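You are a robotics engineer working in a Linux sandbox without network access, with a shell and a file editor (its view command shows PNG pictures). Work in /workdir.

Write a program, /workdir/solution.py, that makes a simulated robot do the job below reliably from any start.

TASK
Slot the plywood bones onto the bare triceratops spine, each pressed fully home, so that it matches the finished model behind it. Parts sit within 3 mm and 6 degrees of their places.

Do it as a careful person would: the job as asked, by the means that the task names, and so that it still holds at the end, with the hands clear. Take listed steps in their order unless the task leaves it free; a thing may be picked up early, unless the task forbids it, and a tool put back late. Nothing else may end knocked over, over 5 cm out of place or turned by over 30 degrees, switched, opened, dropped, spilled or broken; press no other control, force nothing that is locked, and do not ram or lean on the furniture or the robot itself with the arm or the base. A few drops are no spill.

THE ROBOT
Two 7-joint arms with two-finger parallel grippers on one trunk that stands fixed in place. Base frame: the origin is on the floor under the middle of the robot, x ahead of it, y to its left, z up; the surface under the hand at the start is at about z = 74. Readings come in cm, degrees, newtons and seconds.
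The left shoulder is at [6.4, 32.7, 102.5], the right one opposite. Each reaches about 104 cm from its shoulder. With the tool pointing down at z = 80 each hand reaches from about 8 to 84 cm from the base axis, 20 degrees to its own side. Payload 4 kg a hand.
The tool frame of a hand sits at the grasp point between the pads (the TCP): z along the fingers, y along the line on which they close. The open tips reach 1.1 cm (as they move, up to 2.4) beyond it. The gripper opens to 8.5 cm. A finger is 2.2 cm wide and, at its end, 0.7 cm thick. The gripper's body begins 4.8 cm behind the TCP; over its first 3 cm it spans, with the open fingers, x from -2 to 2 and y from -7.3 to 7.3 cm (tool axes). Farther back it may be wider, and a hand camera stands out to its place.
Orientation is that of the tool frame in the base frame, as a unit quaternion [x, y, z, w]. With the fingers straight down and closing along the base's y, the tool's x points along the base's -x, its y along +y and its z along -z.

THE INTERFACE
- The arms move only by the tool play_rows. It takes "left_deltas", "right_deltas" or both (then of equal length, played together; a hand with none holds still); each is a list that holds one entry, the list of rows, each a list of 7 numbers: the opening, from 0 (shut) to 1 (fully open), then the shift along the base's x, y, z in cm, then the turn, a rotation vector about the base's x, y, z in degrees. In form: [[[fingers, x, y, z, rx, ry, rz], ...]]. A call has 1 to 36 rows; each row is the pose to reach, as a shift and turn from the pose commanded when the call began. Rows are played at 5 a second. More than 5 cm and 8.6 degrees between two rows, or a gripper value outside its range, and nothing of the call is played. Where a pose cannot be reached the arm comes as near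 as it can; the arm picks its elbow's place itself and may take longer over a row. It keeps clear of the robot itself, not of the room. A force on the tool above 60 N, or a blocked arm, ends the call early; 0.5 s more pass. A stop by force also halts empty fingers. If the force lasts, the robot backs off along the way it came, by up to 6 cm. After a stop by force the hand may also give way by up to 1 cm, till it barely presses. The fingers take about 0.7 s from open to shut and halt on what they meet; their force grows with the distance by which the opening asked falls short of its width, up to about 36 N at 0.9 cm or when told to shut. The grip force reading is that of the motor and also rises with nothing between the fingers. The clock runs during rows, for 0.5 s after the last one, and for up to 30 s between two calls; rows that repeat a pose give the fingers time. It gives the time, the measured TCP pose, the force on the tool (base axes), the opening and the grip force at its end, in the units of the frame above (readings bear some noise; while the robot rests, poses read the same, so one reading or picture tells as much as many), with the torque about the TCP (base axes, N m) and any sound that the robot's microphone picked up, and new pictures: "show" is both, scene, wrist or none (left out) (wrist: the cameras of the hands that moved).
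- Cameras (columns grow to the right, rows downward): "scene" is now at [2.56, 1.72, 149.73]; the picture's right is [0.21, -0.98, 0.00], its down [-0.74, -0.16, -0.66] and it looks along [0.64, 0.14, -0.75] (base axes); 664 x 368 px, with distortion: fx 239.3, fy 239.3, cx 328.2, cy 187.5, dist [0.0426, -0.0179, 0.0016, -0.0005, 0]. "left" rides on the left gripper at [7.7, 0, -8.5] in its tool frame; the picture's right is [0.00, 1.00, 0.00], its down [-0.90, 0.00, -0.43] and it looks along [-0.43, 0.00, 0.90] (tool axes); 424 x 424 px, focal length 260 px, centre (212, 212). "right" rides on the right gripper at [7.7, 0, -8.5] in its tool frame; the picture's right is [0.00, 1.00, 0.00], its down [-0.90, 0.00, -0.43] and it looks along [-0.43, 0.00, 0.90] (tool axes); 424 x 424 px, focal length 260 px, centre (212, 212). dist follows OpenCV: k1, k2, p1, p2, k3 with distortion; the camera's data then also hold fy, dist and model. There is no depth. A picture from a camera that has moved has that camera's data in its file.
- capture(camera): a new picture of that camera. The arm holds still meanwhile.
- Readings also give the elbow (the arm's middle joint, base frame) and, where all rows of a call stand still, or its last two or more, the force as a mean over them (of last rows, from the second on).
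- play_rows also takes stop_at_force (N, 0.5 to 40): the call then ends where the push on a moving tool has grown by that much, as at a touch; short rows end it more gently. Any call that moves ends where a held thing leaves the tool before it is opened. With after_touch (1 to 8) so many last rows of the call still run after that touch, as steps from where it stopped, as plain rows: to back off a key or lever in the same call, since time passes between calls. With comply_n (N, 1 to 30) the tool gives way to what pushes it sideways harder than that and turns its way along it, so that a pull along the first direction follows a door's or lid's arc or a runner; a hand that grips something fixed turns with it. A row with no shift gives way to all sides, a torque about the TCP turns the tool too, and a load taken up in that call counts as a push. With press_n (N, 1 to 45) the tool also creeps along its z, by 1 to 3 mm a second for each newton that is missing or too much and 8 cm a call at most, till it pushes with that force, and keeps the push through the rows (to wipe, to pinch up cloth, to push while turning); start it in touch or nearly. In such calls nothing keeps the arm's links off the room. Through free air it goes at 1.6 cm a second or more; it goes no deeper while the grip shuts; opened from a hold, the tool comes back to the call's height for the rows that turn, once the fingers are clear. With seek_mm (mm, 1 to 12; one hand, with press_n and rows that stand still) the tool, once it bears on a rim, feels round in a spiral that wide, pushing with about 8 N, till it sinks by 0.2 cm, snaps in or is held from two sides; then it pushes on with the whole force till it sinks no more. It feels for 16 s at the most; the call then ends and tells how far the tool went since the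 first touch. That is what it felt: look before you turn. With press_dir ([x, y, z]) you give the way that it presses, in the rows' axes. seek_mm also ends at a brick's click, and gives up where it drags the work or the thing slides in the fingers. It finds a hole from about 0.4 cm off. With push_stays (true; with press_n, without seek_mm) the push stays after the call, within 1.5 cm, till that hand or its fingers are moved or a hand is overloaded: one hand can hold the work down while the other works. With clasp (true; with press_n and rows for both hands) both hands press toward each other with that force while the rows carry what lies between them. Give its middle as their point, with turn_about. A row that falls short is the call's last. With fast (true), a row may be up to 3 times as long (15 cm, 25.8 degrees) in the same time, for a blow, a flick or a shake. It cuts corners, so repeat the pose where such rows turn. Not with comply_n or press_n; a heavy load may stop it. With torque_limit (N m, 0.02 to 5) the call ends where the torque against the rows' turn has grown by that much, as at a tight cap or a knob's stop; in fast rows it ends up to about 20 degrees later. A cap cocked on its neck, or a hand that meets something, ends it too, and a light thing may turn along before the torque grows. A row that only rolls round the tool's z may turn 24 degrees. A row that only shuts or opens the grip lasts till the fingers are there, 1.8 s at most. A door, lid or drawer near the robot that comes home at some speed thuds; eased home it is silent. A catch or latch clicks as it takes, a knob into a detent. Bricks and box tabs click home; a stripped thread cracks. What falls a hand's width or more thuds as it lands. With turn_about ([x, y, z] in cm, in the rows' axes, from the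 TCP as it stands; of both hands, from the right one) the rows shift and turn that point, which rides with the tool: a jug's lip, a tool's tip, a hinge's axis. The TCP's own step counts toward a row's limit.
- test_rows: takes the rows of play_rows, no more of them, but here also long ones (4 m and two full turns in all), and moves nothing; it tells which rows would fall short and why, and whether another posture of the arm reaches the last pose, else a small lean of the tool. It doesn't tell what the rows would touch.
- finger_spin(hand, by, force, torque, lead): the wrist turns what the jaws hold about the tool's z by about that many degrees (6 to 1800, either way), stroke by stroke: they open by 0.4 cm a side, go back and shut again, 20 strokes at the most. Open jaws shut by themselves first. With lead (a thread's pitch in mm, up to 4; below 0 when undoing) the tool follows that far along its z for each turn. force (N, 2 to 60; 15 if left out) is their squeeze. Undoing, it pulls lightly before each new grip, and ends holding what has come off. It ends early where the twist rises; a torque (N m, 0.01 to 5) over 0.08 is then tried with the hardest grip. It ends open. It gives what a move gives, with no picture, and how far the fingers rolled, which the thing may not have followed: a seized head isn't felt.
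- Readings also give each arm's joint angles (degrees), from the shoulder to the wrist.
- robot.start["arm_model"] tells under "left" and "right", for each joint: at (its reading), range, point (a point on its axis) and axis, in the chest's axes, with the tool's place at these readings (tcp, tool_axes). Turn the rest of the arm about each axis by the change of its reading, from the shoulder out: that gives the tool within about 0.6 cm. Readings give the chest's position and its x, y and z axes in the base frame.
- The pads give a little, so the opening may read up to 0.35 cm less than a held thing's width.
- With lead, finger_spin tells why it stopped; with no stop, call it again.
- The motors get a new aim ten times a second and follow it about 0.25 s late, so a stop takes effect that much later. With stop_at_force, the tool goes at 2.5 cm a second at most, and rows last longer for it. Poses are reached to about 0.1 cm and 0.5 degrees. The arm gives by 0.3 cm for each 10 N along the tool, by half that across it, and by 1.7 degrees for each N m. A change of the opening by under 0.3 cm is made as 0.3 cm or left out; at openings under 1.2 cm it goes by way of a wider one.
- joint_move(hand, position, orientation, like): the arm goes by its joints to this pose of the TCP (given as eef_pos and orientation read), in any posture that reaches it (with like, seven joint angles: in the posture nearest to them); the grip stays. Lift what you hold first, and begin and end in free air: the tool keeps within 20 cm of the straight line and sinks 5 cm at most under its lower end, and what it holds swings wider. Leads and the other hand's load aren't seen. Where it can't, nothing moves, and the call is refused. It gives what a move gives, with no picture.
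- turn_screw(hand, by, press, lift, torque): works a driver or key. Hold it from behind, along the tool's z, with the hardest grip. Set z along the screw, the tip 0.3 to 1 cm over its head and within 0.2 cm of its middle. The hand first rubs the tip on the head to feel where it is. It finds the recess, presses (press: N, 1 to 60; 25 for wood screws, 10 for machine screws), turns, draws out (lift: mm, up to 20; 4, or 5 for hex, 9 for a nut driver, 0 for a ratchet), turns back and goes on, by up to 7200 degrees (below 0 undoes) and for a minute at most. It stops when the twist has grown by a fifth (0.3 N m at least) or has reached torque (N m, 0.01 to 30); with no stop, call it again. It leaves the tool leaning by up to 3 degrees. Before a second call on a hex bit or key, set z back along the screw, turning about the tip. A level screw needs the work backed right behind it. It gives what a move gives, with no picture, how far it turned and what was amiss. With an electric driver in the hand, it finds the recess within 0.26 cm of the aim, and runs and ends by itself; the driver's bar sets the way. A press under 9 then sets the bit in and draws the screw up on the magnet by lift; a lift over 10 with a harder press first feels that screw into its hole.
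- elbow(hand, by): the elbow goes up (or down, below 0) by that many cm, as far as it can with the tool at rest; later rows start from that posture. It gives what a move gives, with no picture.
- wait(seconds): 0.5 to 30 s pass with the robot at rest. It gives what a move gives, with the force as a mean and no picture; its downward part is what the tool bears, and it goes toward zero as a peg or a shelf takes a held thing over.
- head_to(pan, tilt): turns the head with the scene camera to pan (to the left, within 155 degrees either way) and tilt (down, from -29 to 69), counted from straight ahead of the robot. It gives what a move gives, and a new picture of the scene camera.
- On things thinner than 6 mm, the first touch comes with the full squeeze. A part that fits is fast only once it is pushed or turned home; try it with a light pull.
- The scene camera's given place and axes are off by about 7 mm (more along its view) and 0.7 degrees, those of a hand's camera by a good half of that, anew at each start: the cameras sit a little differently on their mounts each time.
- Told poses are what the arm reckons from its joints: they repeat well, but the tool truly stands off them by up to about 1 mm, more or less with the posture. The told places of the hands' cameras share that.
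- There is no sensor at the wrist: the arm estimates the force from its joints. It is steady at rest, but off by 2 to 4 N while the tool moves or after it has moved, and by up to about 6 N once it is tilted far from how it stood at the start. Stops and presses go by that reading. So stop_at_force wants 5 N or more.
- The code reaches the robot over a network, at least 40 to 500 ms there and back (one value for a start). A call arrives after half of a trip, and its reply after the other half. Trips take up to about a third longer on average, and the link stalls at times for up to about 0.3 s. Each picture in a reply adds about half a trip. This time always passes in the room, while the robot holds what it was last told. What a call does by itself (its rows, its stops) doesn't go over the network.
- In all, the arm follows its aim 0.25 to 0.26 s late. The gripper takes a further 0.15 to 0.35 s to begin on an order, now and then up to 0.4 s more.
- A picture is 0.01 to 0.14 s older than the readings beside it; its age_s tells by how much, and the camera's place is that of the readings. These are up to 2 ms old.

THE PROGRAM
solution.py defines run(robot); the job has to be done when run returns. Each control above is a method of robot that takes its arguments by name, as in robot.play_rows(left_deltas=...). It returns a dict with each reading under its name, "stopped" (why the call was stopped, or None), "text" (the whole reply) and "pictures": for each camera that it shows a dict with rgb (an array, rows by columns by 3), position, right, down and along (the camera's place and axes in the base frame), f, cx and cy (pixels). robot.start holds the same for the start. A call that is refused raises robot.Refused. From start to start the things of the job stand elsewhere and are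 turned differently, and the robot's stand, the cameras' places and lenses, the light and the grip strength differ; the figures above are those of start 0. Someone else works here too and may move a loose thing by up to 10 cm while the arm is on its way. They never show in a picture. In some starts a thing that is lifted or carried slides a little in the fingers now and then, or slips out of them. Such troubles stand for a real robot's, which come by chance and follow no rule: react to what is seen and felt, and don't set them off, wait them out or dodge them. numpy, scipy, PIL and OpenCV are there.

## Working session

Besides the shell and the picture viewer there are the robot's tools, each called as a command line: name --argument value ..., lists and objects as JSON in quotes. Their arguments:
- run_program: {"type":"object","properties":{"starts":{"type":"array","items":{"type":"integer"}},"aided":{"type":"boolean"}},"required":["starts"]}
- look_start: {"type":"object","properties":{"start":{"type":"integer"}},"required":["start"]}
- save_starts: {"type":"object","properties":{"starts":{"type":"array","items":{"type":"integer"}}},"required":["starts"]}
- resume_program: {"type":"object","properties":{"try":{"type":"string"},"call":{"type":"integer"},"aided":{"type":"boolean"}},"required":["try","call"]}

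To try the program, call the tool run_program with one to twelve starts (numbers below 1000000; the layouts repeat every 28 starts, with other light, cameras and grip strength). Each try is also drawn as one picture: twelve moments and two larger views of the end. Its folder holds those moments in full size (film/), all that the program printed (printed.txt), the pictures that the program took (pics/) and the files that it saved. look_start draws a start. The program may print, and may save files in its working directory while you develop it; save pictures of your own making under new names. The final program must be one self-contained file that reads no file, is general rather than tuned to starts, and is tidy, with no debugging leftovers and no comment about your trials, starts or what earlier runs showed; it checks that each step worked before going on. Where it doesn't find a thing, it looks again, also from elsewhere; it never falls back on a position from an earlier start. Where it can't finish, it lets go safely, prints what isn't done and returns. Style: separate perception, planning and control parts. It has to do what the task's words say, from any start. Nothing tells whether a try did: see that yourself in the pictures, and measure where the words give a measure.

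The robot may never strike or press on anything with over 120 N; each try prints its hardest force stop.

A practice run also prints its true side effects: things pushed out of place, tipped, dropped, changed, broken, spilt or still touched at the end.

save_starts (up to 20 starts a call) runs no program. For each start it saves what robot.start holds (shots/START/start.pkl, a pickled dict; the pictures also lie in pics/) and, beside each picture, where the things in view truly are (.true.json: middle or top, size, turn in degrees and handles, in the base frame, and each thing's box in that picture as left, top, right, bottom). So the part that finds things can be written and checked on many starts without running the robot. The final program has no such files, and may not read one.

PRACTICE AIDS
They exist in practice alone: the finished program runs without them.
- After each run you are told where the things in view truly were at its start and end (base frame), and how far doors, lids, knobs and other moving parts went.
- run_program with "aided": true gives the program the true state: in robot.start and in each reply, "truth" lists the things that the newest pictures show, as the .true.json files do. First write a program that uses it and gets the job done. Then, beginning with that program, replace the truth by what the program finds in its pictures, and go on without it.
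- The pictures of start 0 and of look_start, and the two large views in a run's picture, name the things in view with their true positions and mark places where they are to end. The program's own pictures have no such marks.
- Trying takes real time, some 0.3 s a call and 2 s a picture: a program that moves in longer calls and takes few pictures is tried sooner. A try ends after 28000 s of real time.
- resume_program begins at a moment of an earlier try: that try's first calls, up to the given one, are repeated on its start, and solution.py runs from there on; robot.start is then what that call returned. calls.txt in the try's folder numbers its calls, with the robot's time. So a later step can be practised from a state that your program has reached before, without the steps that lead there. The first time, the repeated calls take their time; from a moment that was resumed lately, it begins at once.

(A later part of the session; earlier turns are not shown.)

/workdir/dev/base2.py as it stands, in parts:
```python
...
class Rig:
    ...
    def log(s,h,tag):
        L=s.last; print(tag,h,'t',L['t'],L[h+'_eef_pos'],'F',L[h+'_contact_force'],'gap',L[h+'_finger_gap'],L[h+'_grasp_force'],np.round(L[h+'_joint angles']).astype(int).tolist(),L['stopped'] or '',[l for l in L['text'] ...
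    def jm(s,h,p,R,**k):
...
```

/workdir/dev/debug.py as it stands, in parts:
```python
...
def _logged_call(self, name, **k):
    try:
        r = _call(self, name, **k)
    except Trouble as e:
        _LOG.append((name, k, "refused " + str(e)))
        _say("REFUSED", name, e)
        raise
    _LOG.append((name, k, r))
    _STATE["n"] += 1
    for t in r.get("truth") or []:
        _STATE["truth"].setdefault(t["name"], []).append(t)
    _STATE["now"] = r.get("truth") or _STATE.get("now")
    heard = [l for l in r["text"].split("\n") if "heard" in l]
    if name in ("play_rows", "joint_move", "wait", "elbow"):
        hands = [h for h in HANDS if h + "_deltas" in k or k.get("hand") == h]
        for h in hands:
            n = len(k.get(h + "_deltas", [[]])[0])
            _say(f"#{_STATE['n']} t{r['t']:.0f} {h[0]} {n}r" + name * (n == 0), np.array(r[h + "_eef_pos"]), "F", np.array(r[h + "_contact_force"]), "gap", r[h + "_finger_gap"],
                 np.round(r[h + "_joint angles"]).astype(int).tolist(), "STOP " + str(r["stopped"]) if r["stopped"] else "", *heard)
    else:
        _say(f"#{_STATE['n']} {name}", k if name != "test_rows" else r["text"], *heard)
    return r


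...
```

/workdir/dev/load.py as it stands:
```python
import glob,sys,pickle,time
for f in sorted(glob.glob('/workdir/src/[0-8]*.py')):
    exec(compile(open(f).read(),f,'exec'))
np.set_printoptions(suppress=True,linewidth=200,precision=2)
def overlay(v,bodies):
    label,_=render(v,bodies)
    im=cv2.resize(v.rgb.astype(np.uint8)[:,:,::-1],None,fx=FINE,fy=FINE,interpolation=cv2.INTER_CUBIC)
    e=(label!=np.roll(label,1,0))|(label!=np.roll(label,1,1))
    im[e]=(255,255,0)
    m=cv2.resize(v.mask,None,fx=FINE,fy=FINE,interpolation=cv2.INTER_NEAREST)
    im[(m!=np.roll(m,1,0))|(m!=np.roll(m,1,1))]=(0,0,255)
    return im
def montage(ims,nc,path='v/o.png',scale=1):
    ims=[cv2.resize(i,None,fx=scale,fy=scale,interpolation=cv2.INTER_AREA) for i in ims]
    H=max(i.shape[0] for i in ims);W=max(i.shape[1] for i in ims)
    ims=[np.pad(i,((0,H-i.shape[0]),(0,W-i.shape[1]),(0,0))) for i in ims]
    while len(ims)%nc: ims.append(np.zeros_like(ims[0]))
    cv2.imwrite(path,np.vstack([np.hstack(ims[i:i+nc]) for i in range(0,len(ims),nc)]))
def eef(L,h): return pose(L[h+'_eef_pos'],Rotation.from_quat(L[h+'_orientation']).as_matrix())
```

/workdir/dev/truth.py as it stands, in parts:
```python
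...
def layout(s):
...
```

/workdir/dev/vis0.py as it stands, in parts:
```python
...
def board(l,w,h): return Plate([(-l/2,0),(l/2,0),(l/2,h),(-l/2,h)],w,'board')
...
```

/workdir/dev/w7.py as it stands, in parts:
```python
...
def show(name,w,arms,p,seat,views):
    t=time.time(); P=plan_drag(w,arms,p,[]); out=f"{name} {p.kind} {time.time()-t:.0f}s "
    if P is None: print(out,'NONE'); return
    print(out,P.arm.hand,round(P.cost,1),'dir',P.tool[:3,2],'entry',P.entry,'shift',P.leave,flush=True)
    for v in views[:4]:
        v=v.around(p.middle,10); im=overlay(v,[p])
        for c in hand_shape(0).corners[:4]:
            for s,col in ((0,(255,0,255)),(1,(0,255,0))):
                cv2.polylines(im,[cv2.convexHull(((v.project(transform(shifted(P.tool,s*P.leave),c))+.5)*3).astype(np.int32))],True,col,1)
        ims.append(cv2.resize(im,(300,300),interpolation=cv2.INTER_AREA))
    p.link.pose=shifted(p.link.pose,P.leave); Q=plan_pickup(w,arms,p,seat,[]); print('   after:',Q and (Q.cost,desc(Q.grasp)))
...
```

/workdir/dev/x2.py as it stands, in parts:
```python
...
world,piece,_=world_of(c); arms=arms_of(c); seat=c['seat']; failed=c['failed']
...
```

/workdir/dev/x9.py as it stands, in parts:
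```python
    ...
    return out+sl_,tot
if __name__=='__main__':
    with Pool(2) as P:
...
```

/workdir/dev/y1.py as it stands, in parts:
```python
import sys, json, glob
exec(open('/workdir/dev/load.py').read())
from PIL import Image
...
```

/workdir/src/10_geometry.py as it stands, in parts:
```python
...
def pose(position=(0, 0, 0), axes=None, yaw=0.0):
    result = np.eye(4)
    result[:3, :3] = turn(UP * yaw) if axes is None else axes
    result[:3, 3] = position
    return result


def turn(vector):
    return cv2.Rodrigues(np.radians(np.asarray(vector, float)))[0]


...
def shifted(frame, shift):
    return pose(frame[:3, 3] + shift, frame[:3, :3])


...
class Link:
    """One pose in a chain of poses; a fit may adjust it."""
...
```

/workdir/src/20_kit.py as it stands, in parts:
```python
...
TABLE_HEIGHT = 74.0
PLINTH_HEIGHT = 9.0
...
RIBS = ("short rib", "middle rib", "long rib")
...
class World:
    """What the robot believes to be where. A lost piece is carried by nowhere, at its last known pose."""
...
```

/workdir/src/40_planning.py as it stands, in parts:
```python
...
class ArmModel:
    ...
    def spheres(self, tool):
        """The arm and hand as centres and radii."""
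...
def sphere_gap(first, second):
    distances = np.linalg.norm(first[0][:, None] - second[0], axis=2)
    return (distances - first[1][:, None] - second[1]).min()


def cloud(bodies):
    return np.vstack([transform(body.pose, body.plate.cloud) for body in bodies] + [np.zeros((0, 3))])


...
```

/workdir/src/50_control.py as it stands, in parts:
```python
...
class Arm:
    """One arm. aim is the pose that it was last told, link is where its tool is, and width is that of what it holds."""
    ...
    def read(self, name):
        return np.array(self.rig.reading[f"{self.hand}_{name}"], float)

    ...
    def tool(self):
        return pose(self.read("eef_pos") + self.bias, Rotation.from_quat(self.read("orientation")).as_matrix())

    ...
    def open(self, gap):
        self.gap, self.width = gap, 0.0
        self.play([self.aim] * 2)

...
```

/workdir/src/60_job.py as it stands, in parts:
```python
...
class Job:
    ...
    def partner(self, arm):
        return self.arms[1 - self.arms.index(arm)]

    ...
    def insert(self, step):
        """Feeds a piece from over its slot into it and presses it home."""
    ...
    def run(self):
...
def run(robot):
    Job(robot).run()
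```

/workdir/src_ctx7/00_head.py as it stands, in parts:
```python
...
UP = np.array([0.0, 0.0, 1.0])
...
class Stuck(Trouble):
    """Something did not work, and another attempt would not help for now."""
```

```bash
cd /workdir && cat dev/lay.py; echo ----; cat dev/reach.py | head -60; echo ---; cat src/25_hand.py; sed -n 1,118p src/20_kit.py | cut -c1-150
```

```text
import json,pickle,numpy as np
for s in range(28):
    T=json.load(open(f'shots/{s}/pics/000_scene.true.json'))['things']
    d=pickle.load(open(f'shots/{s}/start.pkl','rb'))
    g={t['name']:t for t in T}
    print(s,[ (n[:4],g[n]['centre'][:2],g[n]['yaw']) for n in ['dinosaur spine','bone holder','leg holder'] if n in g], g['dinosaur spine']['foot_top_z'], len(T), d['left_eef_pos'],d['right_eef_pos'],d['head pan, tilt'])
for s in range(28):
    T=json.load(open(f'shots/{s}/pics/000_scene.true.json'))['things']
    g={t['name']:t for t in T}
    out=[]
    for t in sorted(T,key=lambda t:t['name']):
        if 'holder' in t['name'] or 'spine' in t['name']: continue
        h=g.get('leg holder' if 'leg' in t['name'] else 'bone holder')
        if not h: continue
        a=np.radians(h['yaw']);R=np.array([[np.cos(a),np.sin(a)],[-np.sin(a),np.cos(a)]])
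        p=R@(np.array(t['centre'][:2])-h['centre'][:2])
        out.append(f"{t['name'][:5]}({p[0]:.1f},{p[1]:.1f},{(t['yaw']-h['yaw']+180)%360-180:.0f},h{t['size'][2]})")
    print(s,' '.join(out))
----
import sys; sys.path.insert(0,'dev')
from truth import *
SH={'L':np.array([6.2,33,102.5]),'R':np.array([6.2,-33,102.5])}
def R(a): a=np.radians(a); return np.array([[np.cos(a),-np.sin(a)],[np.sin(a),np.cos(a)]])
def d(h,p,z,dirn,tilt):
    t=np.radians(tilt); w=np.r_[p+dirn*np.sin(t)*33,z+33*np.cos(t)]
    return np.linalg.norm(w-SH[h])
def need(h,p,z,dirn):
    for t in range(0,50,5):
        if min(d(h,p,z,dirn,t),d(h,p,z,dirn,-t))<72.3: return t
    return 99
for s in range(28):
    L=layout(s); c,a=L['spine']
    o=[]
    for h in 'LR':
        o.append([need(h,c+R(a)@[x,0],90.5,R(a)@[0,1]) for x in (-7,-4.2,-1.4,1.4,4.2,7.6)])
    b,ab=L['bones']
    pb=[[need(h,b+R(ab)@p,81,R(ab)@[1,0]) for p in ([4,4.4],[-5.5,4.4],[-4.8,-4.4],[4,0],[4.5,-4.4])] for h in 'LR']
    lg=[[need(h,c+R(a)@p,89,R(a)@[1,0]) for p in ([-8,3.5],[-8,-3.5],[5.5,3.5],[5.5,-3.5])] for h in 'R']
    l,al=L['legs']
    pl=[need('R',l+R(al)@p,85,R(al)@[1,0]) for p in ([4,2.5],[-4,2.5])]
    print(s,'place L',o[0],'R',o[1],'pick L',pb[0],'R',pb[1],'legs',lg[0],pl)
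---
# ======================================================================================
# The hand's shape
# ======================================================================================

FULL_GAP = 8.5
CAMERA_PLACE = np.array([7.68, 0, -8.45])
CAMERA_AXES = turn((0, -25.47, 0)) @ turn((0, 0, 90))
CAMERA = pose(CAMERA_PLACE, CAMERA_AXES)


def tip_reach(gap):
    """How far the fingertips stand out beyond the TCP."""
    return np.sqrt(5.715 ** 2 - (gap / 2 - 0.49) ** 2) - 3.27


class HandShape:
    """The gripper at some opening, as prisms along the tool's x."""

    def __init__(self, gap):
        pad, tip = gap / 2, tip_reach(gap)
        knuckle = np.interp(gap, (0, FULL_GAP), (6.1, 6.9)), np.interp(gap, (0, FULL_GAP), (-6.3, -8.9))

        def box(y0, y1, z0, z1):
            return [(y0, z0), (y1, z0), (y1, z1), (y0, z1)]

        finger = [(1.1, box(pad, pad + 0.7, tip - 3.8, tip)),
                  (1.0, box(pad + 0.1, pad + 1.3, tip - 4.4, tip - 0.6)),
                  (1.4, [(pad + 0.1, tip - 5.2), (pad + 3.1, tip - 5.8), (pad + 2.9, tip - 4.5), (pad + 0.1, tip - 3.8)]),
                  (1.4, [(pad + 1.5, tip - 5.6), (knuckle[0] - 1.2, knuckle[1] - 1.2), knuckle, (pad + 3.0, tip - 4.6)]),
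                  (1.9, [(0.6, -8.0), (2.0, -8.0), (pad + 1.5, tip - 5.3), (pad + 0.1, tip - 5.3)])]
        prisms = [(-w, w, [(side * y, z) for y, z in corners][::side]) for w, corners in finger for side in (1, -1)]
        prisms += [(-2.0, 2.0, box(-knuckle[0], knuckle[0], -9.5, knuckle[1])), (-2.0, 2.0, box(-3.2, 3.2, -9, -5.7))]
        self.seen_by_own_camera = len(prisms)
        prisms += [(-3.8, 3.8, box(-4.3, 4.3, -14, -7.8)), (-4.6, 4.6, box(-4.6, 4.6, -31, -14)),
                   (-5.4, 10.2, box(-2.3, 2.3, -12.2, -7.4)), (0, 8.2, box(-5, 5, -17.5, -12.5))]
        self.corners = np.array([[(x, y, z) for x in (x0, x1) for y, z in profile] for x0, x1, profile in prisms])
        profiles = self.corners[:, :4]
        sides = np.cross(np.roll(profiles, -1, 1) - profiles, (1, 0, 0))
        ends = np.broadcast_to([(-1.0, 0, 0), (1.0, 0, 0)], (len(prisms), 2, 3))
        self.normals = np.concatenate([sides / np.linalg.norm(sides, axis=2, keepdims=True), ends], 1)
        self.offsets = (self.normals * self.corners[:, [0, 1, 2, 3, 0, 4]]).sum(2)

    def cloud(self):
        """Points along the edges."""
        pairs = [pair for i in range(4) for pair in ((i, (i + 1) % 4), (i + 4, (i + 1) % 4 + 4), (i, i + 4))]
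        return np.vstack([np.linspace(a, b, int(np.linalg.norm(b - a) / (0.5 - 0.08 * min(a[2], b[2], 0))) + 2)
                          for corners in self.corners for a, b in corners[pairs]])

    def clearance(self, tool, points):
        """The least distance from the hand at this pose to the points."""
        local = transform(inverse(tool), points).reshape(-1, 3)
        local = local[(local[:, 2] < 6) & (np.abs(local[:, 1]) < 11) & (np.abs(local[:, 0] - 2.5) < 11)]
        if not len(local):
            return 3.0
        beyond = (local @ self.normals.reshape(-1, 3).T).reshape(len(local), -1, 6) - self.offsets
        return min(beyond.max(2).min(), 3.0)

    def lowest(self, tool):
        return transform(tool, self.corners)[..., 2].min()


def hand_shape(gap):
    return HAND_SHAPES(round(max(float(gap), PLY), 1))


HAND_SHAPES = functools.cache(HandShape)
# ======================================================================================
# The kit: shapes of its pieces, how they stand in their holders and how they join
# ======================================================================================

TABLE_HEIGHT = 74.0
PLINTH_HEIGHT = 9.0
PLY = 0.6
HOLDER_FLOOR = 0.7
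HOLDER_DEPTH = 1.1
JOINT_OVERLAP = 2.3


def bone(slot_top, flank, colour):
    """A symmetric bone: the slot at its middle, one flank, and the tab on top."""
    slot = [(0, slot_top + 0.05), (0.33, slot_top + 0.05), (0.33, slot_top - 0.77), (0.48, slot_top - 1.03)]
    tab = [(0.78, slot_top + 1.72), (0.69, slot_top + 3.12), (0, slot_top + 3.31)]
    return Plate(mirrored(slot + flank + tab), PLY, colour)


GIRDLE = [(1.24, 0.93), (2.21, 0.02), (4.5, 0.02), (4.5, 2.0), (3.95, 2.0), (3.83, 1.7), (3.83, 0.99),
          (3.18, 0.99), (3.18, 1.72), (3.05, 2.0), (2.6, 2.0)]
SHAPES = {
    "hip bone": bone(2.0, GIRDLE + [(1.89, 3.43)], "brown"),
    "shoulder bone": bone(2.0, GIRDLE + [(1.26, 3.45)], "yellow"),
    "short rib": bone(2.2, [(0.85, 1.29), (1.16, 1.53), (1.41, 1.36), (1.45, 0.89), (1.32, 0.44), (1.1, 0.18),
                            (1.21, 0), (1.67, 0), (2.02, 0.5), (2.26, 1.26), (2.23, 2.2), (2.01, 2.91),
                            (1.51, 3.46)], "pale"),
    "middle rib": bone(3.6, [(0.88, 2.72), (1.46, 2.93), (1.72, 2.72), (1.86, 1.97), (1.8, 0.99), (1.52, 0.16),
                             (1.62, 0), (2.08, 0), (2.35, 0.7), (2.62, 1.65), (2.66, 2.7), (2.6, 3.5),
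                             (2.36, 4.22), (1.93, 4.67)], "pale"),
    "long rib": bone(5.2, [(0.99, 4.36), (1.62, 4.53), (1.94, 4.31), (2.12, 3.5), (2.15, 1.99), (2.02, 0.87),
                           (1.81, 0.18), (1.92, 0), (2.38, 0), (2.64, 0.9), (2.89, 2.18), (2.97, 3.77),
                           (2.89, 4.93), (2.61, 5.76), (2.19, 6.22)], "pale"),
    "frill": Plate(mirrored([(0, 1.15), (0.33, 1.15), (0.33, 0.27), (0.46, 0), (1.38, 0), (2.58, 1.28), (2.49, 2.18),
                             (2.98, 2.9), (2.5, 3.61), (2.59, 4.5), (1.82, 4.87), (1.51, 5.66), (0.67, 5.61),
                             (0, 6.08)]), PLY, "orange"),
    "foreleg": Plate([(-2.25, 6.09), (-1.43, 5.96), (-1.27, 6.23), (-1.27, 7.2), (-0.61, 7.2), (-0.61, 6.22),
                      (-0.5, 6.0), (-0.29, 5.97), (-0.43, 3.31), (-0.06, 1.32), (-0.34, 0), (2.27, 0), (2.16, 0.51),
                      (1.1, 1.01), (1.04, 3.38), (1.44, 5.76), (1.25, 7.24), (1.03, 8.18), (0.5, 8.87),
                      (-0.36, 9.15), (-1.22, 9.04), (-1.91, 8.53), (-2.29, 7.71)], PLY, "blue"),
    "hind leg": Plate([(2.35, 6.41), (2.45, 7.88), (2.17, 8.83), (1.44, 9.48), (0.32, 9.82), (-0.88, 9.6),
                       (-1.65, 9.05), (-2.08, 8.13), (-2.34, 6.26), (-1.95, 3.53), (-2.35, 1.04), (-2.49, -0.05),
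                       (0.39, -0.05), (0.36, 0.35), (-0.91, 0.86), (-0.3, 3.62), (0.33, 6.36), (0.44, 6.36),
                       (0.55, 6.62), (0.55, 7.67), (1.22, 7.67), (1.22, 6.6), (1.35, 6.32)], PLY, "green"),
}
RIBS = ("short rib", "middle rib", "long rib")

# Where (x, z) each piece meets the floor of the slot that takes it, and those floors.
SLOT_ENDS = {"hip bone": (0, 2.0), "shoulder bone": (0, 2.0), "short rib": (0, 2.2), "middle rib": (0, 3.6),
             "long rib": (0, 5.2), "frill": (0, 1.1), "foreleg": (-0.94, 7.17), "hind leg": (0.89, 7.64)}
SPINE_SLOTS = [(-7.0, 11.48), (-4.2, 11.57), (-1.4, 11.56), (1.4, 11.27), (4.2, 10.98), (7.6, 10.19)]
LEG_SLOT = (3.5, 1.05)
CARRIERS = {"hind leg": ("hip bone", 0), "foreleg": ("shoulder bone", 4)}


def spine_outline():
    back = np.array([(-16.3, 7.96), (-12.6, 10.32), (-10.53, 11.59), (-9.09, 12.3), (-7.5, 12.58), (-5.51, 12.72),
                     (-2.75, 12.79), (0, 12.66), (2.76, 12.33), (5.93, 11.75), (8.1, 11.34)])
    corners = [tuple(p) for p in back if min(abs(p[0] - x) for x, _ in SPINE_SLOTS) > 0.55]
    for (x, floor), side in itertools.product(SPINE_SLOTS, (-1, 1)):
        top = np.interp(x + side * 0.48, *back.T)
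        corners += [(x + side * 0.48, top), (x + side * 0.321, top - 0.27), (x + side * 0.32, floor - 0.02)]
    head = [(9.63, 11.48), (10.31, 11.88), (13.05, 13.56), (13.17, 13.47), (11.02, 10.96), (12.63, 9.97),
            (13.85, 11.1), (13.74, 9.35), (14.94, 8.15), (14.83, 6.94), (13.89, 7.65), (12.35, 7.65), (13.91, 6.98),
            (13.42, 6.45), (10.19, 6.95), (9.05, 8.3), (8.23, 8.83)]
    belly = [(5.36, 9.47), (2.67, 9.92), (-0.08, 10.26), (-2.57, 10.39), (-5.59, 10.29), (-8.07, 10.08),
             (-10.16, 9.64), (-12.58, 8.71), (-16.27, 7.52)]
    return sorted(corners) + head + belly


BASE_OFFSET = -0.5
POST = block(0.44, 0.44, 7.4, "brown")
STAND = [(block(30, 14, 2.6, "wood"), (BASE_OFFSET, 0, 0)), (Plate(spine_outline(), PLY, "pale"), (0, 0, 0)),
         (POST, (-5.6, 0, 2.6)), (POST, (2.8, 0, 2.6))]
BOARDS = {"bone holder": [(block(19, 11.6, 1.8, "wood"), (0, 0, 0))],
          "leg holder": [(block(16, 7.8, 1.8, "wood"), (0, 0, 0))],
          "spine": STAND, "finished model": STAND}
STOCK = {"bone holder": [("hip bone", 4.0, 4.4), ("shoulder bone", 4.0, 0), ("frill", 4.5, -4.4),
                         ("long rib", -5.5, 4.4), ("middle rib", -4.8, 0), ("short rib", -4.8, -4.4)],
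         "leg holder": [("hind leg", 4, 2.5), ("hind leg", -4, 2.5), ("foreleg", 4, -2.5), ("foreleg", -4, -2.5)]}


def slot_end(kind):
    x, z = SLOT_ENDS[kind]
    return np.array([x, 0, z], float)


def seat_on_spine(kind, slot):
    """The pose, in the spine's frame, of a bone that is home in that slot."""
    x, floor = SPINE_SLOTS[slot]
    return pose((x, 0, floor), yaw=90) @ pose(-slot_end(kind))


def seat_of_leg(kind, side):
    """The pose, in the spine's frame, of a leg that is home on that side."""
    carrier = seat_on_spine(*CARRIERS[kind])
    return pose(transform(carrier, (side * LEG_SLOT[0], 0, LEG_SLOT[1])) - slot_end(kind))


def seats(ribs):
    """Every piece's kind and seat, in an order that leaves the fingers room."""
    return ([(kind, seat_on_spine(kind, slot)) for kind, slot in CARRIERS.values()]
            + [(kind, seat_of_leg(kind, side)) for kind in CARRIERS for side in (1, -1)]
            + [(kind, seat_on_spine(kind, slot)) for kind, slot in [*zip(ribs, (1, 2, 3)), ("frill", 5)]])


def equivalents(kind, frame):
    """The poses in which a piece looks the same as at this one."""
    return [frame] if kind in CARRIERS else [frame, frame @ pose(yaw=180)]


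class Body:
    """A plate that hangs on a chain of links."""

    def __init__(self, plate, chain):
        self.plate, self.chain = plate, chain

    @property
```

```bash
cd /workdir && cat dev/truth.py; cat src/45_regrasping.py
```

```text
import json,glob,numpy as np
def layout(s):
    T={}
    for f in glob.glob(f'/workdir/shots/{s}/pics/*.true.json'):
        for t in json.load(open(f))['things']:
            L=T.setdefault(t['name'],[])
            if not any(np.allclose(t['centre'],u['centre'],atol=.2) for u in L): L.append(t)
    def cy(n): return np.array(T[n][0]['centre'][:2]),T[n][0]['yaw']
    def R(a): a=np.radians(a); return np.array([[np.cos(a),-np.sin(a)],[np.sin(a),np.cos(a)]])
    c,a=cy('dinosaur spine'); out={'spine':(c+R(a)@[0.575,0],a)}
    if 'bone holder' in T: out['bones']=cy('bone holder')
    else:
        c,a=cy('yellow shoulder bone'); a+=90; out['bones']=(c-R(a)@[4,0],a)
    if 'leg holder' in T: out['legs']=cy('leg holder')
    else: out['legs']=(np.mean([t['centre'][:2] for n in ('blue foreleg','green hind leg') for t in T[n]],0),T['blue foreleg'][0]['yaw'])
    return out
# ======================================================================================
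# Planning for a piece that lies loose: picking it up and passing it from hand to hand
# ======================================================================================

PLATE_NORMAL = np.array([0.0, 1.0, 0.0])
PAD_HALF = 1.1
HAND_OVER_COST = 1.5
STAND_OFF = 14
EASY_REACH = 48


class Grasp:
    """The tool's pose in a piece's frame, the width between the pads, and the gap that goes round it."""

    def __init__(self, tool, width=PLY, weakness=0.0):
        self.tool, self.width, self.weakness = tool, width, weakness
        self.gap = min(width + PICK_GAP - PLY, FULL_GAP)


def held_grasp(piece):
    """The grasp with which a piece is held now."""
    return Grasp(inverse(piece.link.pose), piece.carrier.width if piece.carrier.width > 1.5 * PLY else PLY)


def tool_at(tip, forward, closing, width):
    return pose(tip - tip_reach(width) * forward, np.array([np.cross(closing, forward), closing, forward]).T)


def edge_contact(along, aside, half):
    """Where pads of that half width meet an outline from both sides, and how badly they sit."""
    def extremes(width):
        return np.array([along[np.abs(aside) < width].min(), along[np.abs(aside) < width].max()])

    ends = extremes(half)
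    touches = [aside[(np.abs(aside) < half) & (np.abs(along - end) < 0.07)] for end in ends]
    skew = max(max(map(min, touches)) - min(map(max, touches)), 0) / (ends[1] - ends[0] + 0.1)
    slope = np.abs(extremes(half + 0.4) - ends).max() / 0.4
    flaw = 3 * skew + 2 * slope + 0.4 * max(1 - max(map(np.ptp, touches)), 0)
    return ends, flaw if skew < 0.25 and slope < 0.45 else np.inf


def edge_grasps(contact, closing, width, flaw, leans):
    """Grasps of two edges from either face. beyond is how far the tips pass the far face."""
    for normal, lean, beyond in itertools.product((PLATE_NORMAL, -PLATE_NORMAL), leans, (1.0, 0.4, 0, -0.2)):
        sideways, sine, cosine = np.cross(closing, normal), np.sin(np.radians(lean)), np.cos(np.radians(lean))
        tip = (contact + (PLY / 2 + beyond - PAD_HALF * abs(sine)) * normal
               + PAD_HALF * cosine * np.clip(lean / 30, -1, 1) * sideways)
        weakness = flaw + (lean / (11 + 60 * max(beyond, 0))) ** 2 + 0.2 * (beyond < 0.2) + 0.8 * (beyond < 0)
        yield Grasp(tool_at(tip, cosine * normal + sine * sideways, closing, width), width, weakness)


@functools.cache
def all_grasps(kind):
    """Ways to hold a piece by its faces from any side, or by two edges."""
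    plate, grasps = SHAPES[kind], []
    border = np.linspace(plate.border, np.roll(plate.border, -1, 0), 3, endpoint=False).reshape(-1, 2)
    for angle in range(0, 360, 10):
        way = turn(PLATE_NORMAL * angle) @ UP
        side = np.cross(PLATE_NORMAL, way)
        along, across = border @ way[::2], border @ side[::2]
        for offset in np.arange(across.min() + 0.3, across.max() - 0.2, 0.5):
            ends, flaw = edge_contact(along, across - offset, PAD_HALF)
            narrow_ends, narrow_flaw = edge_contact(along, across - offset, 0.4)
            for depth in (1.2, 2.2, 3.3) * (angle % 20 == 0):
                tool = tool_at(offset * side + (ends[0] + depth) * way, way, PLATE_NORMAL, PLY)
                area = pad_area(plate, tool)
                if area > 1:
                    grasps += [Grasp(tool @ pose(yaw=roll), PLY, 2 * max(1 - area / 3.5, 0) ** 2) for roll in (0, 180)]
            if flaw < np.inf and 2 * PLY < ends[1] - ends[0] < FULL_GAP - 1.2:
                may_lean = narrow_flaw < np.inf and np.abs(narrow_ends - ends).max() < 0.2
                off_centre = abs(offset - plate.dots.mean(0) @ side)
                grasps += edge_grasps(offset * side + ends.mean() * way, way, ends[1] - ends[0], flaw + off_centre / 10,
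                                      range(-60, 61, 15) if may_lean else [0])
    return grasps


def seat_cost(world, arm, piece, grasp, seat):
    """How hard it is for an arm to bring a piece into that seat with that grasp; infinite if it can't."""
    local = transform(inverse(grasp.tool), piece.plate.dots)
    pads = piece.plate.dots[(np.abs(local[:, 0]) < PAD_HALF) & (np.abs(local[:, 2] - tip_reach(PLY) + 1.9) < 1.9)]
    area, tilt = len(pads) * DOT_SPACING ** 2, np.degrees(np.arccos(np.clip(-grasp.tool[2, 2], -1, 1)))
    if grasp.width > PLY or tilt > 55 or area < 0.5:
        return np.inf
    lever = abs(pads[:, 0].mean() - SLOT_ENDS[piece.kind][0]) - (1.5 if piece.kind in CARRIERS else 0.2)
    seated = world.spine.link.pose @ seat
    strain = work_strain(arm.model, seated @ grasp.tool, LOW_HOVER)
    if lever > (2.5 if piece.kind in CARRIERS else 1.0) or strain == np.inf:
        return np.inf
    around = surrounding_cloud(surroundings(world.group(world.spine), seated))
    if (hand_shape(RELEASE_GAP).clearance(grasp.tool, around) < 0
            or not has_room(world, seated @ grasp.tool, world.spine, 0.3, piece)):
        return np.inf
    return strain + (tilt / 22) ** 2 + tilt / 60 + 0.5 * max(lever, 0) + 3 * max(1 - area / 3, 0) ** 2


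def best_seat(world, arm, piece, grasp, seat):
    """(cost, pose) of the easiest among the poses that fill a seat."""
    return min(((seat_cost(world, arm, piece, grasp, end), end) for end in equivalents(piece.kind, seat)), key=by_first)


def seating_grasps(world, arm, piece, seat):
    """Grasps with which an arm can seat a piece, as (cost, grasp); the best first."""
    arounds = [surrounding_cloud(surroundings(world.group(world.spine), world.spine.link.pose @ end))
               for end in equivalents(piece.kind, seat)]
    rated = []
    for tilt, side in itertools.product(range(-45, 46, 5), (1, -1)):
        roomy = (Grasp(tool) for _, tool in face_grasps(piece.kind, tilt, side)
                 if min(hand_shape(RELEASE_GAP).clearance(tool, around) for around in arounds) > 0.28)
        rated += [(best_seat(world, arm, piece, grasp, seat)[0], grasp) for grasp in itertools.islice(roomy, 1)]
    return sorted((entry for entry in rated if entry[0] < np.inf), key=by_first)


def hands_fit(given, taken, margin=0.6):
    """Whether one hand can come and take a piece, and the other then let go and leave."""
    if given.tool[:3, 2] @ taken.tool[:3, 2] > 0.85 - margin / 2:
        return False
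    for back, (moving, still) in itertools.product((0, 2, 4.5), ((taken, given), (given, taken))):
        tool = moving.tool @ pose((0, 0, -back))
        for gap in (moving.gap, moving.width)[:2 - bool(back)]:
            if hand_shape(still.width).clearance(still.tool, transform(tool, hand_shape(gap).cloud)) < margin:
                return False
    return True


def meeting(world, holds):
    """(strain, pose of the piece) at which the two (arm, grasp) can both hold it."""
    (_, left), (_, right) = sorted(holds, key=lambda hold: HANDS.index(hold[0].hand))
    across = unit(right.tool[:3, 2] - left.tool[:3, 2])
    forward = left.tool[:3, 2] + right.tool[:3, 2]
    forward = unit(forward if np.linalg.norm(forward) > 0.1 else np.cross(across, (1, 2, 3)))
    own = pose((left.tool[:3, 3] + right.tool[:3, 3]) / 2, np.array([forward, across, np.cross(forward, across)]).T)
    ahead = np.clip(world.table_top[:, 0].min() + 24, 46, 54)
    best = np.inf, None
    for pitch, roll, yaw in itertools.product(range(-180, 180, 20), (0, -20, 20), (0, -25, 25)):
        frame = pose((ahead, 0, 0), turn(UP * yaw) @ turn((roll, 0, 0)) @ turn((0, pitch, 0))) @ inverse(own)
        if max((frame @ grasp.tool)[2, 2] for _, grasp in holds) < 0.2:
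            lowest = min(-9, *(hand_shape(grasp.gap).lowest(frame @ grasp.tool) for _, grasp in holds))
            frame = shifted(frame, UP * (CEILING + 0.5 - lowest))
            strain = (abs(roll) + abs(yaw)) / 200
            for (arm, grasp), back in itertools.product(holds, (0, STAND_OFF)):
                strain += arm.model.strain(frame @ grasp.tool @ pose((0, 0, -back))) / 2 if strain < best[0] else 0
            if strain < best[0]:
                best = strain, frame
    return best


def stand_offs(taker, piece, grasp):
    """Poses from which a hand sees a piece that it is to take over: one from aside, if any, and one from behind."""
    giver, behind = piece.carrier, piece.pose @ grasp.tool @ pose((0, 0, -STAND_OFF))
    aside = [turned_about(behind, behind[:3, 0] * angle, piece.middle) for angle in (40, -40, 25, -25)]
    rated = [(taker.model.strain(tool) + index // 2, tool) for index, tool in enumerate(aside)
             if taker.shape.lowest(tool) > CEILING - 3
             and giver.shape.clearance(giver.aim, transform(tool, taker.shape.cloud)) > 2.5]
    return [tool for strain, tool in sorted(rated, key=by_first)[:1] if strain < np.inf] + [behind]


class Relay:
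    """Finds the hand-overs after which some hand can seat a piece."""

    def __init__(self, world, arms, piece, seat):
        self.world, self.piece, self.seat = world, piece, seat
        self.other = dict(zip(arms, arms[::-1]))
        self.finals = {arm: seating_grasps(world, arm, piece, seat) for arm in arms}

    def cheapest(self, arm, held, options, limit):
        """Of the options (cost, grasp) for the other hand, the cheapest that it can take over."""
        best, tried = (limit, None, None), 0
        for cost, grasp in options:
            if cost + HAND_OVER_COST >= best[0] - 0.3 or tried == 6:
                break
            if hands_fit(held, grasp):
                strain, frame = meeting(self.world, ((arm, held), (self.other[arm], grasp)))
                best, tried = min(best, (cost + HAND_OVER_COST + strain, grasp, frame), key=by_first), tried + 1
        return best

    def between(self, arm, held, limit):
        """Options (cost, grasp) with which the other hand can hold a piece while this one takes it anew."""
        finals = [grasp for _, grasp in self.finals[arm][:4]]
        ways = np.array([finals[0].tool[:3, 2], held.tool[:3, 2]])
        opposed = sorted(all_grasps(self.piece.kind),
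                         key=lambda grasp: grasp.weakness + (ways @ grasp.tool[:3, 2] + 0.2).clip(0).sum())
        usable = (grasp for grasp in opposed[:600:3]
                  if hands_fit(held, grasp) and any(hands_fit(grasp, final) for final in finals))
        return sorted(((grasp.weakness + self.cheapest(self.other[arm], grasp, self.finals[arm], limit)[0], grasp)
                       for grasp in itertools.islice(usable, 6)), key=by_first)

    def plan(self, arm, held, limit=IMPOSSIBLE, twice=True):
        """(cost, grasp for the other hand, where they meet); no grasp where this hand is to keep the piece."""
        best = min(best_seat(self.world, arm, self.piece, held, self.seat)[0], limit), None, None
        best = min(best, self.cheapest(arm, held, self.finals[self.other[arm]], best[0]), key=by_first)
        if twice and self.finals[arm] and best[0] > self.finals[arm][0][0] + 2 * HAND_OVER_COST + 1.5:
            best = min(best, self.cheapest(arm, held, self.between(arm, held, best[0]), best[0]), key=by_first)
        return best


def sweep(shift, height):
    """The shifts along a move and a rise after it."""
    return np.vstack([np.linspace(0, shift, int(np.linalg.norm(shift) / 0.4) + 2),
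                      np.linspace(shift, shift + UP * height, int(height / 0.4) + 2)])


class Clutter:
    """What stands around a loose piece."""

    def __init__(self, world, piece):
        self.world, self.piece, self.own = world, piece, cloud([piece])
        ground = world.ground()
        plywood, blocks = cloud([body for body in world.bodies() if body not in ground + [piece]]), cloud(ground)
        self.plywood, self.blocks = (points[np.linalg.norm(points - piece.middle, axis=1) < 38]
                                     for points in (plywood, blocks))
        self.rise = min(self.plywood[:, 2].max(initial=piece.middle[2] + 3), CEILING) - self.own[:, 2].min()

    def clear(self, gap, tool, shifts, also=()):
        """Whether the hand touches nothing at these shifts from a pose; its tips may rest on the ground."""
        shape = hand_shape(gap)
        if self.world.above_ground(transform(tool, shape.corners) + shifts[:, None, None]).min() < -0.06:
            return False
        return all(shape.clearance(shifted(tool, shift), points) > margin
                   for shift in shifts for points, margin in ((self.plywood, 0.2), (self.blocks, -0.06), *also))

    def passable(self, arm, gap, tool, shift, also=()):
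        """Whether the hand can go from a pose by a shift, and then up and away."""
        return (work_strain(arm.model, shifted(tool, shift), 3) < np.inf
                and self.clear(gap, tool, sweep(shift, self.rise + 2)[::2], also))

    def entry(self, arm, gap, tool, also=()):
        """The shift back from a pose at which the hand can come down to it, or None."""
        shifts = np.outer((2.5, 0, 5, 9), -tool[:3, 2])
        return next((shift for shift in shifts if self.passable(arm, gap, tool, shift, also)), None)

    def friction(self, shifts):
        """How hard the piece rubs on things while it goes by these shifts."""
        middle = self.piece.middle + shifts[-1] / 2
        near = self.plywood[np.linalg.norm((self.plywood - middle)[:, :2], axis=1) < 6 + np.linalg.norm(shifts[-1, :2]) / 2]
        room = self.piece.plate.distances(transform(inverse(self.piece.pose), near - shifts[:, None])).min(1, initial=1)
        room = np.minimum(room, self.world.above_ground(self.own[::4] + shifts[:, None]).min(1))
        return 3 * np.clip(min(room[0], 0) - 0.06 - room, 0, None).sum() + np.clip(0.3 - room, 0, 0.3).sum() / 10

    def exits(self):
        """Moves that free the piece for a rise, as (cost, shift); the best first."""
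        ways = [turn(UP * side) @ (np.cos(slope), 0, np.sin(slope))
                for side in range(0, 360, 20) for slope in (0.1, 0.5, 1.0)]
        ways += [sign * axis for axis in self.piece.pose[:3, :3].T for sign in (1, -1) if sign * axis[2] > 0.05]
        shifts = [np.zeros(3)] + [way * length for way in ways for length in (1.5, 3, 5.5, 9)]
        costs = [self.friction(sweep(shift, self.rise)) + np.linalg.norm(shift) / 15 for shift in shifts]
        return sorted(zip(costs, shifts), key=by_first)


class Approach:
    """A way to get at a piece: the tool comes down at the shift entry from its pose, and leaves by the shift leave."""

    def __init__(self, arm, grasp, tool, entry, leave, cost):
        self.arm, self.grasp, self.tool, self.entry, self.leave, self.cost = arm, grasp, tool, entry, leave, cost


def repeats(piece, tool, failed):
    """How much a pose of the tool is like the failed ones, which are given in the piece's frame."""
    return sum(np.exp(-np.sum((np.array(separation(tool, piece.pose @ old)) / (1.5, 20)) ** 2)) for old in failed)


def plan_pickup(world, arms, piece, seat, failed):
    """The best way to lift a loose piece so that it can be seated, or None. failed are tool poses to shun."""
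    clutter, relay, frame = Clutter(world, piece), Relay(world, arms, piece, seat), piece.pose
    exits, candidates = [entry for entry in clutter.exits() if entry[0] < 4], []
    for arm in arms:
        onward = min(passes * HAND_OVER_COST + min((cost for cost, _ in relay.finals[last]), default=4.5)
                     for passes, last in ((1, relay.other[arm]), (2.2, arm)))
        for cost, grasp in relay.finals[arm] + [(grasp.weakness + onward, grasp) for grasp in all_grasps(piece.kind)]:
            tool = frame @ grasp.tool
            if tool[2, 2] < -0.3 and hand_shape(grasp.width).lowest(tool) > TABLE_HEIGHT - 0.06:
                own = work_strain(arm.model, tool, 3) + 1 + tool[2, 2] + 3 * repeats(piece, tool, failed)
                candidates.append((own + cost, own, arm, grasp, tool))
    best, tried = None, 0
    for hope, own, arm, grasp, tool in sorted(candidates, key=by_first):
        limit = best.cost if best else IMPOSSIBLE
        if hope > limit - 0.5 or tried == 12:
            break
        if not all(clutter.clear(gap, tool, np.zeros((1, 3))) for gap in (grasp.gap, grasp.width)):
            continue
        entry = clutter.entry(arm, grasp.gap, tool, [(clutter.own, 0.3)])
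        ways = exits[:5] + [(cost, shift) for cost, shift in exits[5:] if unit(shift) @ tool[:3, 2] < -0.75][:5]
        leave = entry is not None and next((way for way in ways if clutter.passable(arm, grasp.width, tool, way[1])), None)
        if leave:
            tried, cost = tried + 1, own + grasp.weakness + leave[0]
            cost += relay.plan(arm, grasp, limit - cost, twice=tried < 4 or not best)[0]
            if cost < limit - 1e-6:
                best = Approach(arm, grasp, tool, entry, leave[1], cost)
    return best


def touches(clutter, arms, options):
    """Those of the options (cost, tool) in which the shut fingers fit, as (cost, arm, tool)."""
    for cost, tool in options:
        strains = {arm: work_strain(arm.model, tool, 2) for arm in arms}
        if min(strains.values()) < np.inf and clutter.clear(0, tool, np.zeros((1, 3))):
            yield from ((cost + strain, arm, tool) for arm, strain in strains.items() if strain < np.inf)


def plan_touch(clutter, rated, shift):
    """The cheapest of the touches to which the hand can come, and from which it can go by a shift; or None."""
    for cost, arm, tool in sorted(rated, key=by_first)[:150]:
        if clutter.clear(0, tool, sweep(shift, 0)[::2]):
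            entry = clutter.entry(arm, 0, shifted(tool, UP), [(clutter.own, 0.3)])
            if entry is not None and clutter.passable(arm, 0, shifted(tool, UP + shift), entry):
                return Approach(arm, None, tool, entry, shift, cost)
    return None


def plan_push(world, arm, piece):
    """A way to press on a piece that stands in its slot, straight over the slot, or None."""
    clutter, border, x = Clutter(world, piece), piece.plate.border, SLOT_ENDS[piece.kind][0]
    top = transform(piece.pose, (x, 0, border[np.abs(border[:, 0] - x) < 0.3, 1].max()))
    options = [((lean / 20) ** 2, pose(top - tip_reach(0) * axes[:, 2], axes))
               for lean, axes in leaning_axes((10, 20, 30, 40), 30)]
    return plan_touch(clutter, touches(clutter, [arm], options), np.zeros(3))


def upper_spots(points):
    """A few places, well apart, on the upper side of a cloud."""
    spots = []
    for point, near in zip(points, cKDTree(points[:, :2]).query_ball_point(points[:, :2], 0.7)):
        spot = points[near][points[near, 2] > point[2] - 0.25].mean(0)
        if points[near, 2].max() < point[2] + 0.15 and all(np.linalg.norm(spot - old) > 1.6 for old in spots):
            spots.append(spot)
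    return spots


def plan_drag(world, arms, piece, failed):
    """A way to draw a loose piece into the open with a fingertip on it, or None. failed are tool poses to shun."""
    clutter, options = Clutter(world, piece), []
    things = cKDTree(np.vstack([clutter.plywood, piece.middle + 50])[:, :2])
    corners = np.array([(x, y, tip_reach(0)) for x in (-PAD_HALF, PAD_HALF) for y in (-0.7, 0.7)])
    for spot, (lean, axes) in itertools.product(upper_spots(clutter.own), leaning_axes((12, 30, 50), 20)):
        tips = corners @ axes.T
        tool = pose(spot - np.average(tips, 0, np.exp(-5 * tips[:, 2])), axes)
        options.append(((lean / 50) ** 2 + 3 * repeats(piece, tool, failed), tool))
    rated = list(touches(clutter, arms, options))

    def hindrance(shift):
        goal = piece.middle + shift
        remoteness = min(abs(np.linalg.norm((goal - arm.model.shoulder)[:2]) - EASY_REACH) for arm in arms)
        room = things.query((clutter.own + shift)[:, :2])[0].clip(0, 4).mean()
        return (0.4 * clutter.friction(sweep(shift, 0)) - room + 0.1 * max(remoteness - 12, 0)
                + max(8 - world.inside_table(goal), 0))

    shifts = [length * turn(UP * side)[:, 0] for side in range(0, 360, 20) for length in (3, 5.5, 8)]
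    for shift in sorted(shifts, key=hindrance)[:20]:
        leading = [(cost + (piece.middle - transform(tool, UP * tip_reach(0))) @ unit(shift) / 2, arm, tool)
                   for cost, arm, tool in rated]
        plan = plan_touch(clutter, leading, shift)
        if plan:
            return plan
    return None


def in_slot(world, piece, seat):
    """The pose that fills a seat and just over which the piece stands, or None."""
    for end in equivalents(piece.kind, seat):
        off = deviation(*(frame @ pose(slot_end(piece.kind)) for frame in (world.spine.link.pose @ end, piece.pose)))
        if np.linalg.norm(off[:2]) < 0.3 and off[2] < 1 and np.linalg.norm(off[3:]) < 5:
            return end
    return None


def free_place(world, arm, piece):
    """A tool pose at which a held piece touches the table, well away from everything else."""
    things = cKDTree(cloud([body for body in world.bodies() if body is not piece])[:, :2])
    spots = lattice((30, -50, TABLE_HEIGHT), (70, 50, TABLE_HEIGHT), 4).reshape(-1, 3)
    room = np.minimum(things.query(spots[:, :2])[0], world.inside_table(spots) - 3)
    tools = [pose(spot + UP * load_points(world, arm)[:, 2].max(), tool_axes(arm.model.heading(spot))) for spot in spots]
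    return min(zip(room, tools), key=lambda entry: work_strain(arm.model, entry[1], 15) - min(entry[0], 15))[1]
```

```bash
cd /workdir && cat > dev/kin.py <<'EOF'
"""python3 dev/kin.py LAYOUTS SEEDS [shift]: the whole job on a kinematic stand-in with perfect eyes; shows planning troubles."""
import sys, json, glob, os, traceback, collections
sys.path.insert(0,'/workdir/dev')
exec(open('/workdir/dev/load.py').read())
from truth import layout
RNG=np.random.default_rng(0); S={}
class Dummy:
    def __init__(s): s.slack=Link()
    def shows(s,p): return True
class Fake:
    class Refused(Exception): pass
    def __init__(s,start): s.start=start
def put_reading(arm,tool):
    r=arm.rig.reading; h=arm.hand
    r[h+'_eef_pos']=tool[:3,3].tolist(); r[h+'_orientation']=Rotation.from_matrix(tool[:3,:3]).as_quat().tolist()
    r[h+'_finger_gap']=arm.gap if arm.gap else 0.55; r[h+'_grasp_force']=30 if arm.gap==0 else 0
    r[h+'_joint angles']=[0]*7; arm.aim=arm.link.pose=tool
def play(self,poses,**o):
    other=S['job'].partner(self)
    for t in poses[::2]:
        g=sphere_gap(self.model.spheres(t),other.model.spheres(other.aim))
        if g<S['gap'][0]: S['gap']=(round(g,1),S.get('step'))
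    if poses: put_reading(self,poses[-1]); S['calls']+=1
    return True
Arm.play=play
Arm.raise_elbow=lambda s:None
Arm.unwind=lambda s:(put_reading(s,s.model.park),True)[1]
def press(self,home): put_reading(self,home); self.rig.snapped=True; return True
Arm.press=press
Job.look=lambda s,a:Dummy()
def overview(self):
    w=self.world; w.table_top=np.array([(S['front'],-62),(110,-62),(110,62),(S['front'],62)],np.float32)
    for b in w.boards:
        if not b.found: b.link.pose,b.found=S['true'][b.name],True
Job.overview=overview
def locate(world,board,view,play):
    board.link.pose=board.link.pose@pose(np.r_[RNG.normal(0,.03,2),0],yaw=RNG.normal(0,.1))
    if board.origin is None: board.origin=board.link.pose
    return True
calibrate=lambda *a:True
rib_evidence=lambda w,v:{r:100*(r==('middle rib','long rib','short rib')) for r in itertools.permutations(RIBS)}
def gauge(world,piece,a,b):
    if S.get('gauged') is not piece:
        S['gauged']=piece
        piece.link.pose=piece.link.pose@pose((RNG.normal(0,.05),0,RNG.normal(0,.05)),turn((0,RNG.normal(0,.8),0)))
    return True
gauge_seated=gauge_held=lambda *a:True
def search_(self,step): raise Stuck('(would search)')
Job.search=search_
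_adv=Job.advance
def adv(self,step): S['step']=(self.steps.index(step),step.kind); return _adv(self,step)
Job.advance=adv
_slide=Job.slide
def slide(self,board,*a): S['notes'].append('slide '+board.name); return _slide(self,board,*a)
Job.slide=slide
_ho=Job.hand_over
def ho(self,piece,*a): S['notes'].append('hand-over '+piece.kind); return _ho(self,piece,*a)
Job.hand_over=ho
_persist=Job.persist
def print(*a,_p=print,**k):
    if k.pop('real',False): _p(*a,flush=True)
    else: S['notes'].append(f"[{S.get('step',[''])[0]}] "+' '.join(map(str,a)))
def model_of(s):
    for f in glob.glob(f'/workdir/shots/{s}/pics/*.true.json'):
        for t in json.load(open(f))['things']:
            if t['name']=='finished model': return t['centre'][:2],t['yaw']
def setup(s,seed,shift):
    global RNG
    RNG=np.random.default_rng(1000*s+seed); L=layout(s)
    true={n:pose((*L[k][0],TABLE_HEIGHT),yaw=L[k][1]) for n,k in (('spine','spine'),('bone holder','bones'),('leg holder','legs'))}
    m=model_of(s) or ((L['spine'][0][0]+31,L['spine'][0][1]+3),-116)
    true['finished model']=pose((*m[0],TABLE_HEIGHT+PLINTH_HEIGHT),yaw=m[1])
    for n in true: true[n]=true[n]@pose(np.r_[RNG.normal(0,.15,2),0],yaw=RNG.normal(0,.4))
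    if shift:
        w=World()
        for b in w.boards: b.link.pose=true[b.name]
        for k in range(100):
            b=w.boards[RNG.integers(3)]; a=RNG.uniform(0,360)
            b.link.pose=shifted(true[b.name],RNG.uniform(4,shift)*turn(UP*a)[:,0])@pose(yaw=RNG.normal(0,5))
            own=cloud(b.fixed[:2]); 
            if cKDTree(cloud([x for o in w.boards if o is not b for x in o.fixed[:2]]+[w.plinth])[:,:2]).query(own[:,:2])[0].min()>2:
                S['notes'].append(f"moved {b.name} {(b.link.pose-true[b.name])[:2,3].round(1)}"); true[b.name]=b.link.pose; break
            b.link.pose=true[b.name]
    S.update(true=true,front=min(L[k][0][0] for k in L)-24,calls=0,gap=(9,None),gauged=None,step=('-',''))
    job=S['job']=Job(Fake(pickle.load(open(f'/workdir/shots/{s}/start.pkl','rb'))))
    return job
def one(s,seed,shift=0):
    S['notes']=[]; t=time.time(); job=setup(s,seed,shift); job.run()
    notes=[f'{k} x{len(list(g))}' for k,g in itertools.groupby(S['notes'])]
    print(s,seed,'done',sum(x.done for x in job.steps),'gap',S['gap'],f'{time.time()-t:.0f}s',notes,real=True)
if __name__=='__main__':
    for seed in eval(sys.argv[2]):
        for s in eval(sys.argv[1]): one(s,seed,float(sys.argv[3]) if len(sys.argv)>3 else 0)
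EOF
export OMP_NUM_THREADS=1 OPENBLAS_NUM_THREADS=1; (timeout 500 python3 dev/kin.py "[25]" "range(4)" &  timeout 500 python3 dev/kin.py "[23,26]" "range(2)"; wait) 2>&1 | tail -20
```

```text
25 0 done 10 gap (np.float64(2.1), (0, 'hip bone')) 8s []
23 0 done 10 gap (np.float64(3.4), (2, 'hind leg')) 22s ['slide spine x1']
25 1 done 10 gap (np.float64(-1.8), (4, 'foreleg')) 15s ['[4] foreleg: the grasp does not suit its seat x1', 'hand-over foreleg x2']
25 2 done 10 gap (np.float64(2.0), (0, 'hip bone')) 7s []
25 3 done 10 gap (np.float64(2.1), (0, 'hip bone')) 7s []
26 0 done 10 gap (np.float64(1.0), (3, 'hind leg')) 29s ['slide spine x1', '[3] hind leg: the grasp does not suit its seat x1', 'hand-over hind leg x2']
23 1 done 10 gap (np.float64(3.3), (2, 'hind leg')) 8s ['slide spine x1']
26 1 done 10 gap (np.float64(2.1), (5, 'foreleg')) 9s ['slide spine x1']
```

```bash
cd /workdir && export OMP_NUM_THREADS=1 OPENBLAS_NUM_THREADS=1; (python3 dev/kin.py "range(28)" "range(0,3)" > v/kin_a.txt 2>&1 &  python3 dev/kin.py "range(28)" "range(3,6)" 10 > v/kin_b.txt 2>&1; wait); echo ok
```

```text
Still running in the background as job /tmp/bash_jobs.1000/3380296154dc (pid 8301).
```

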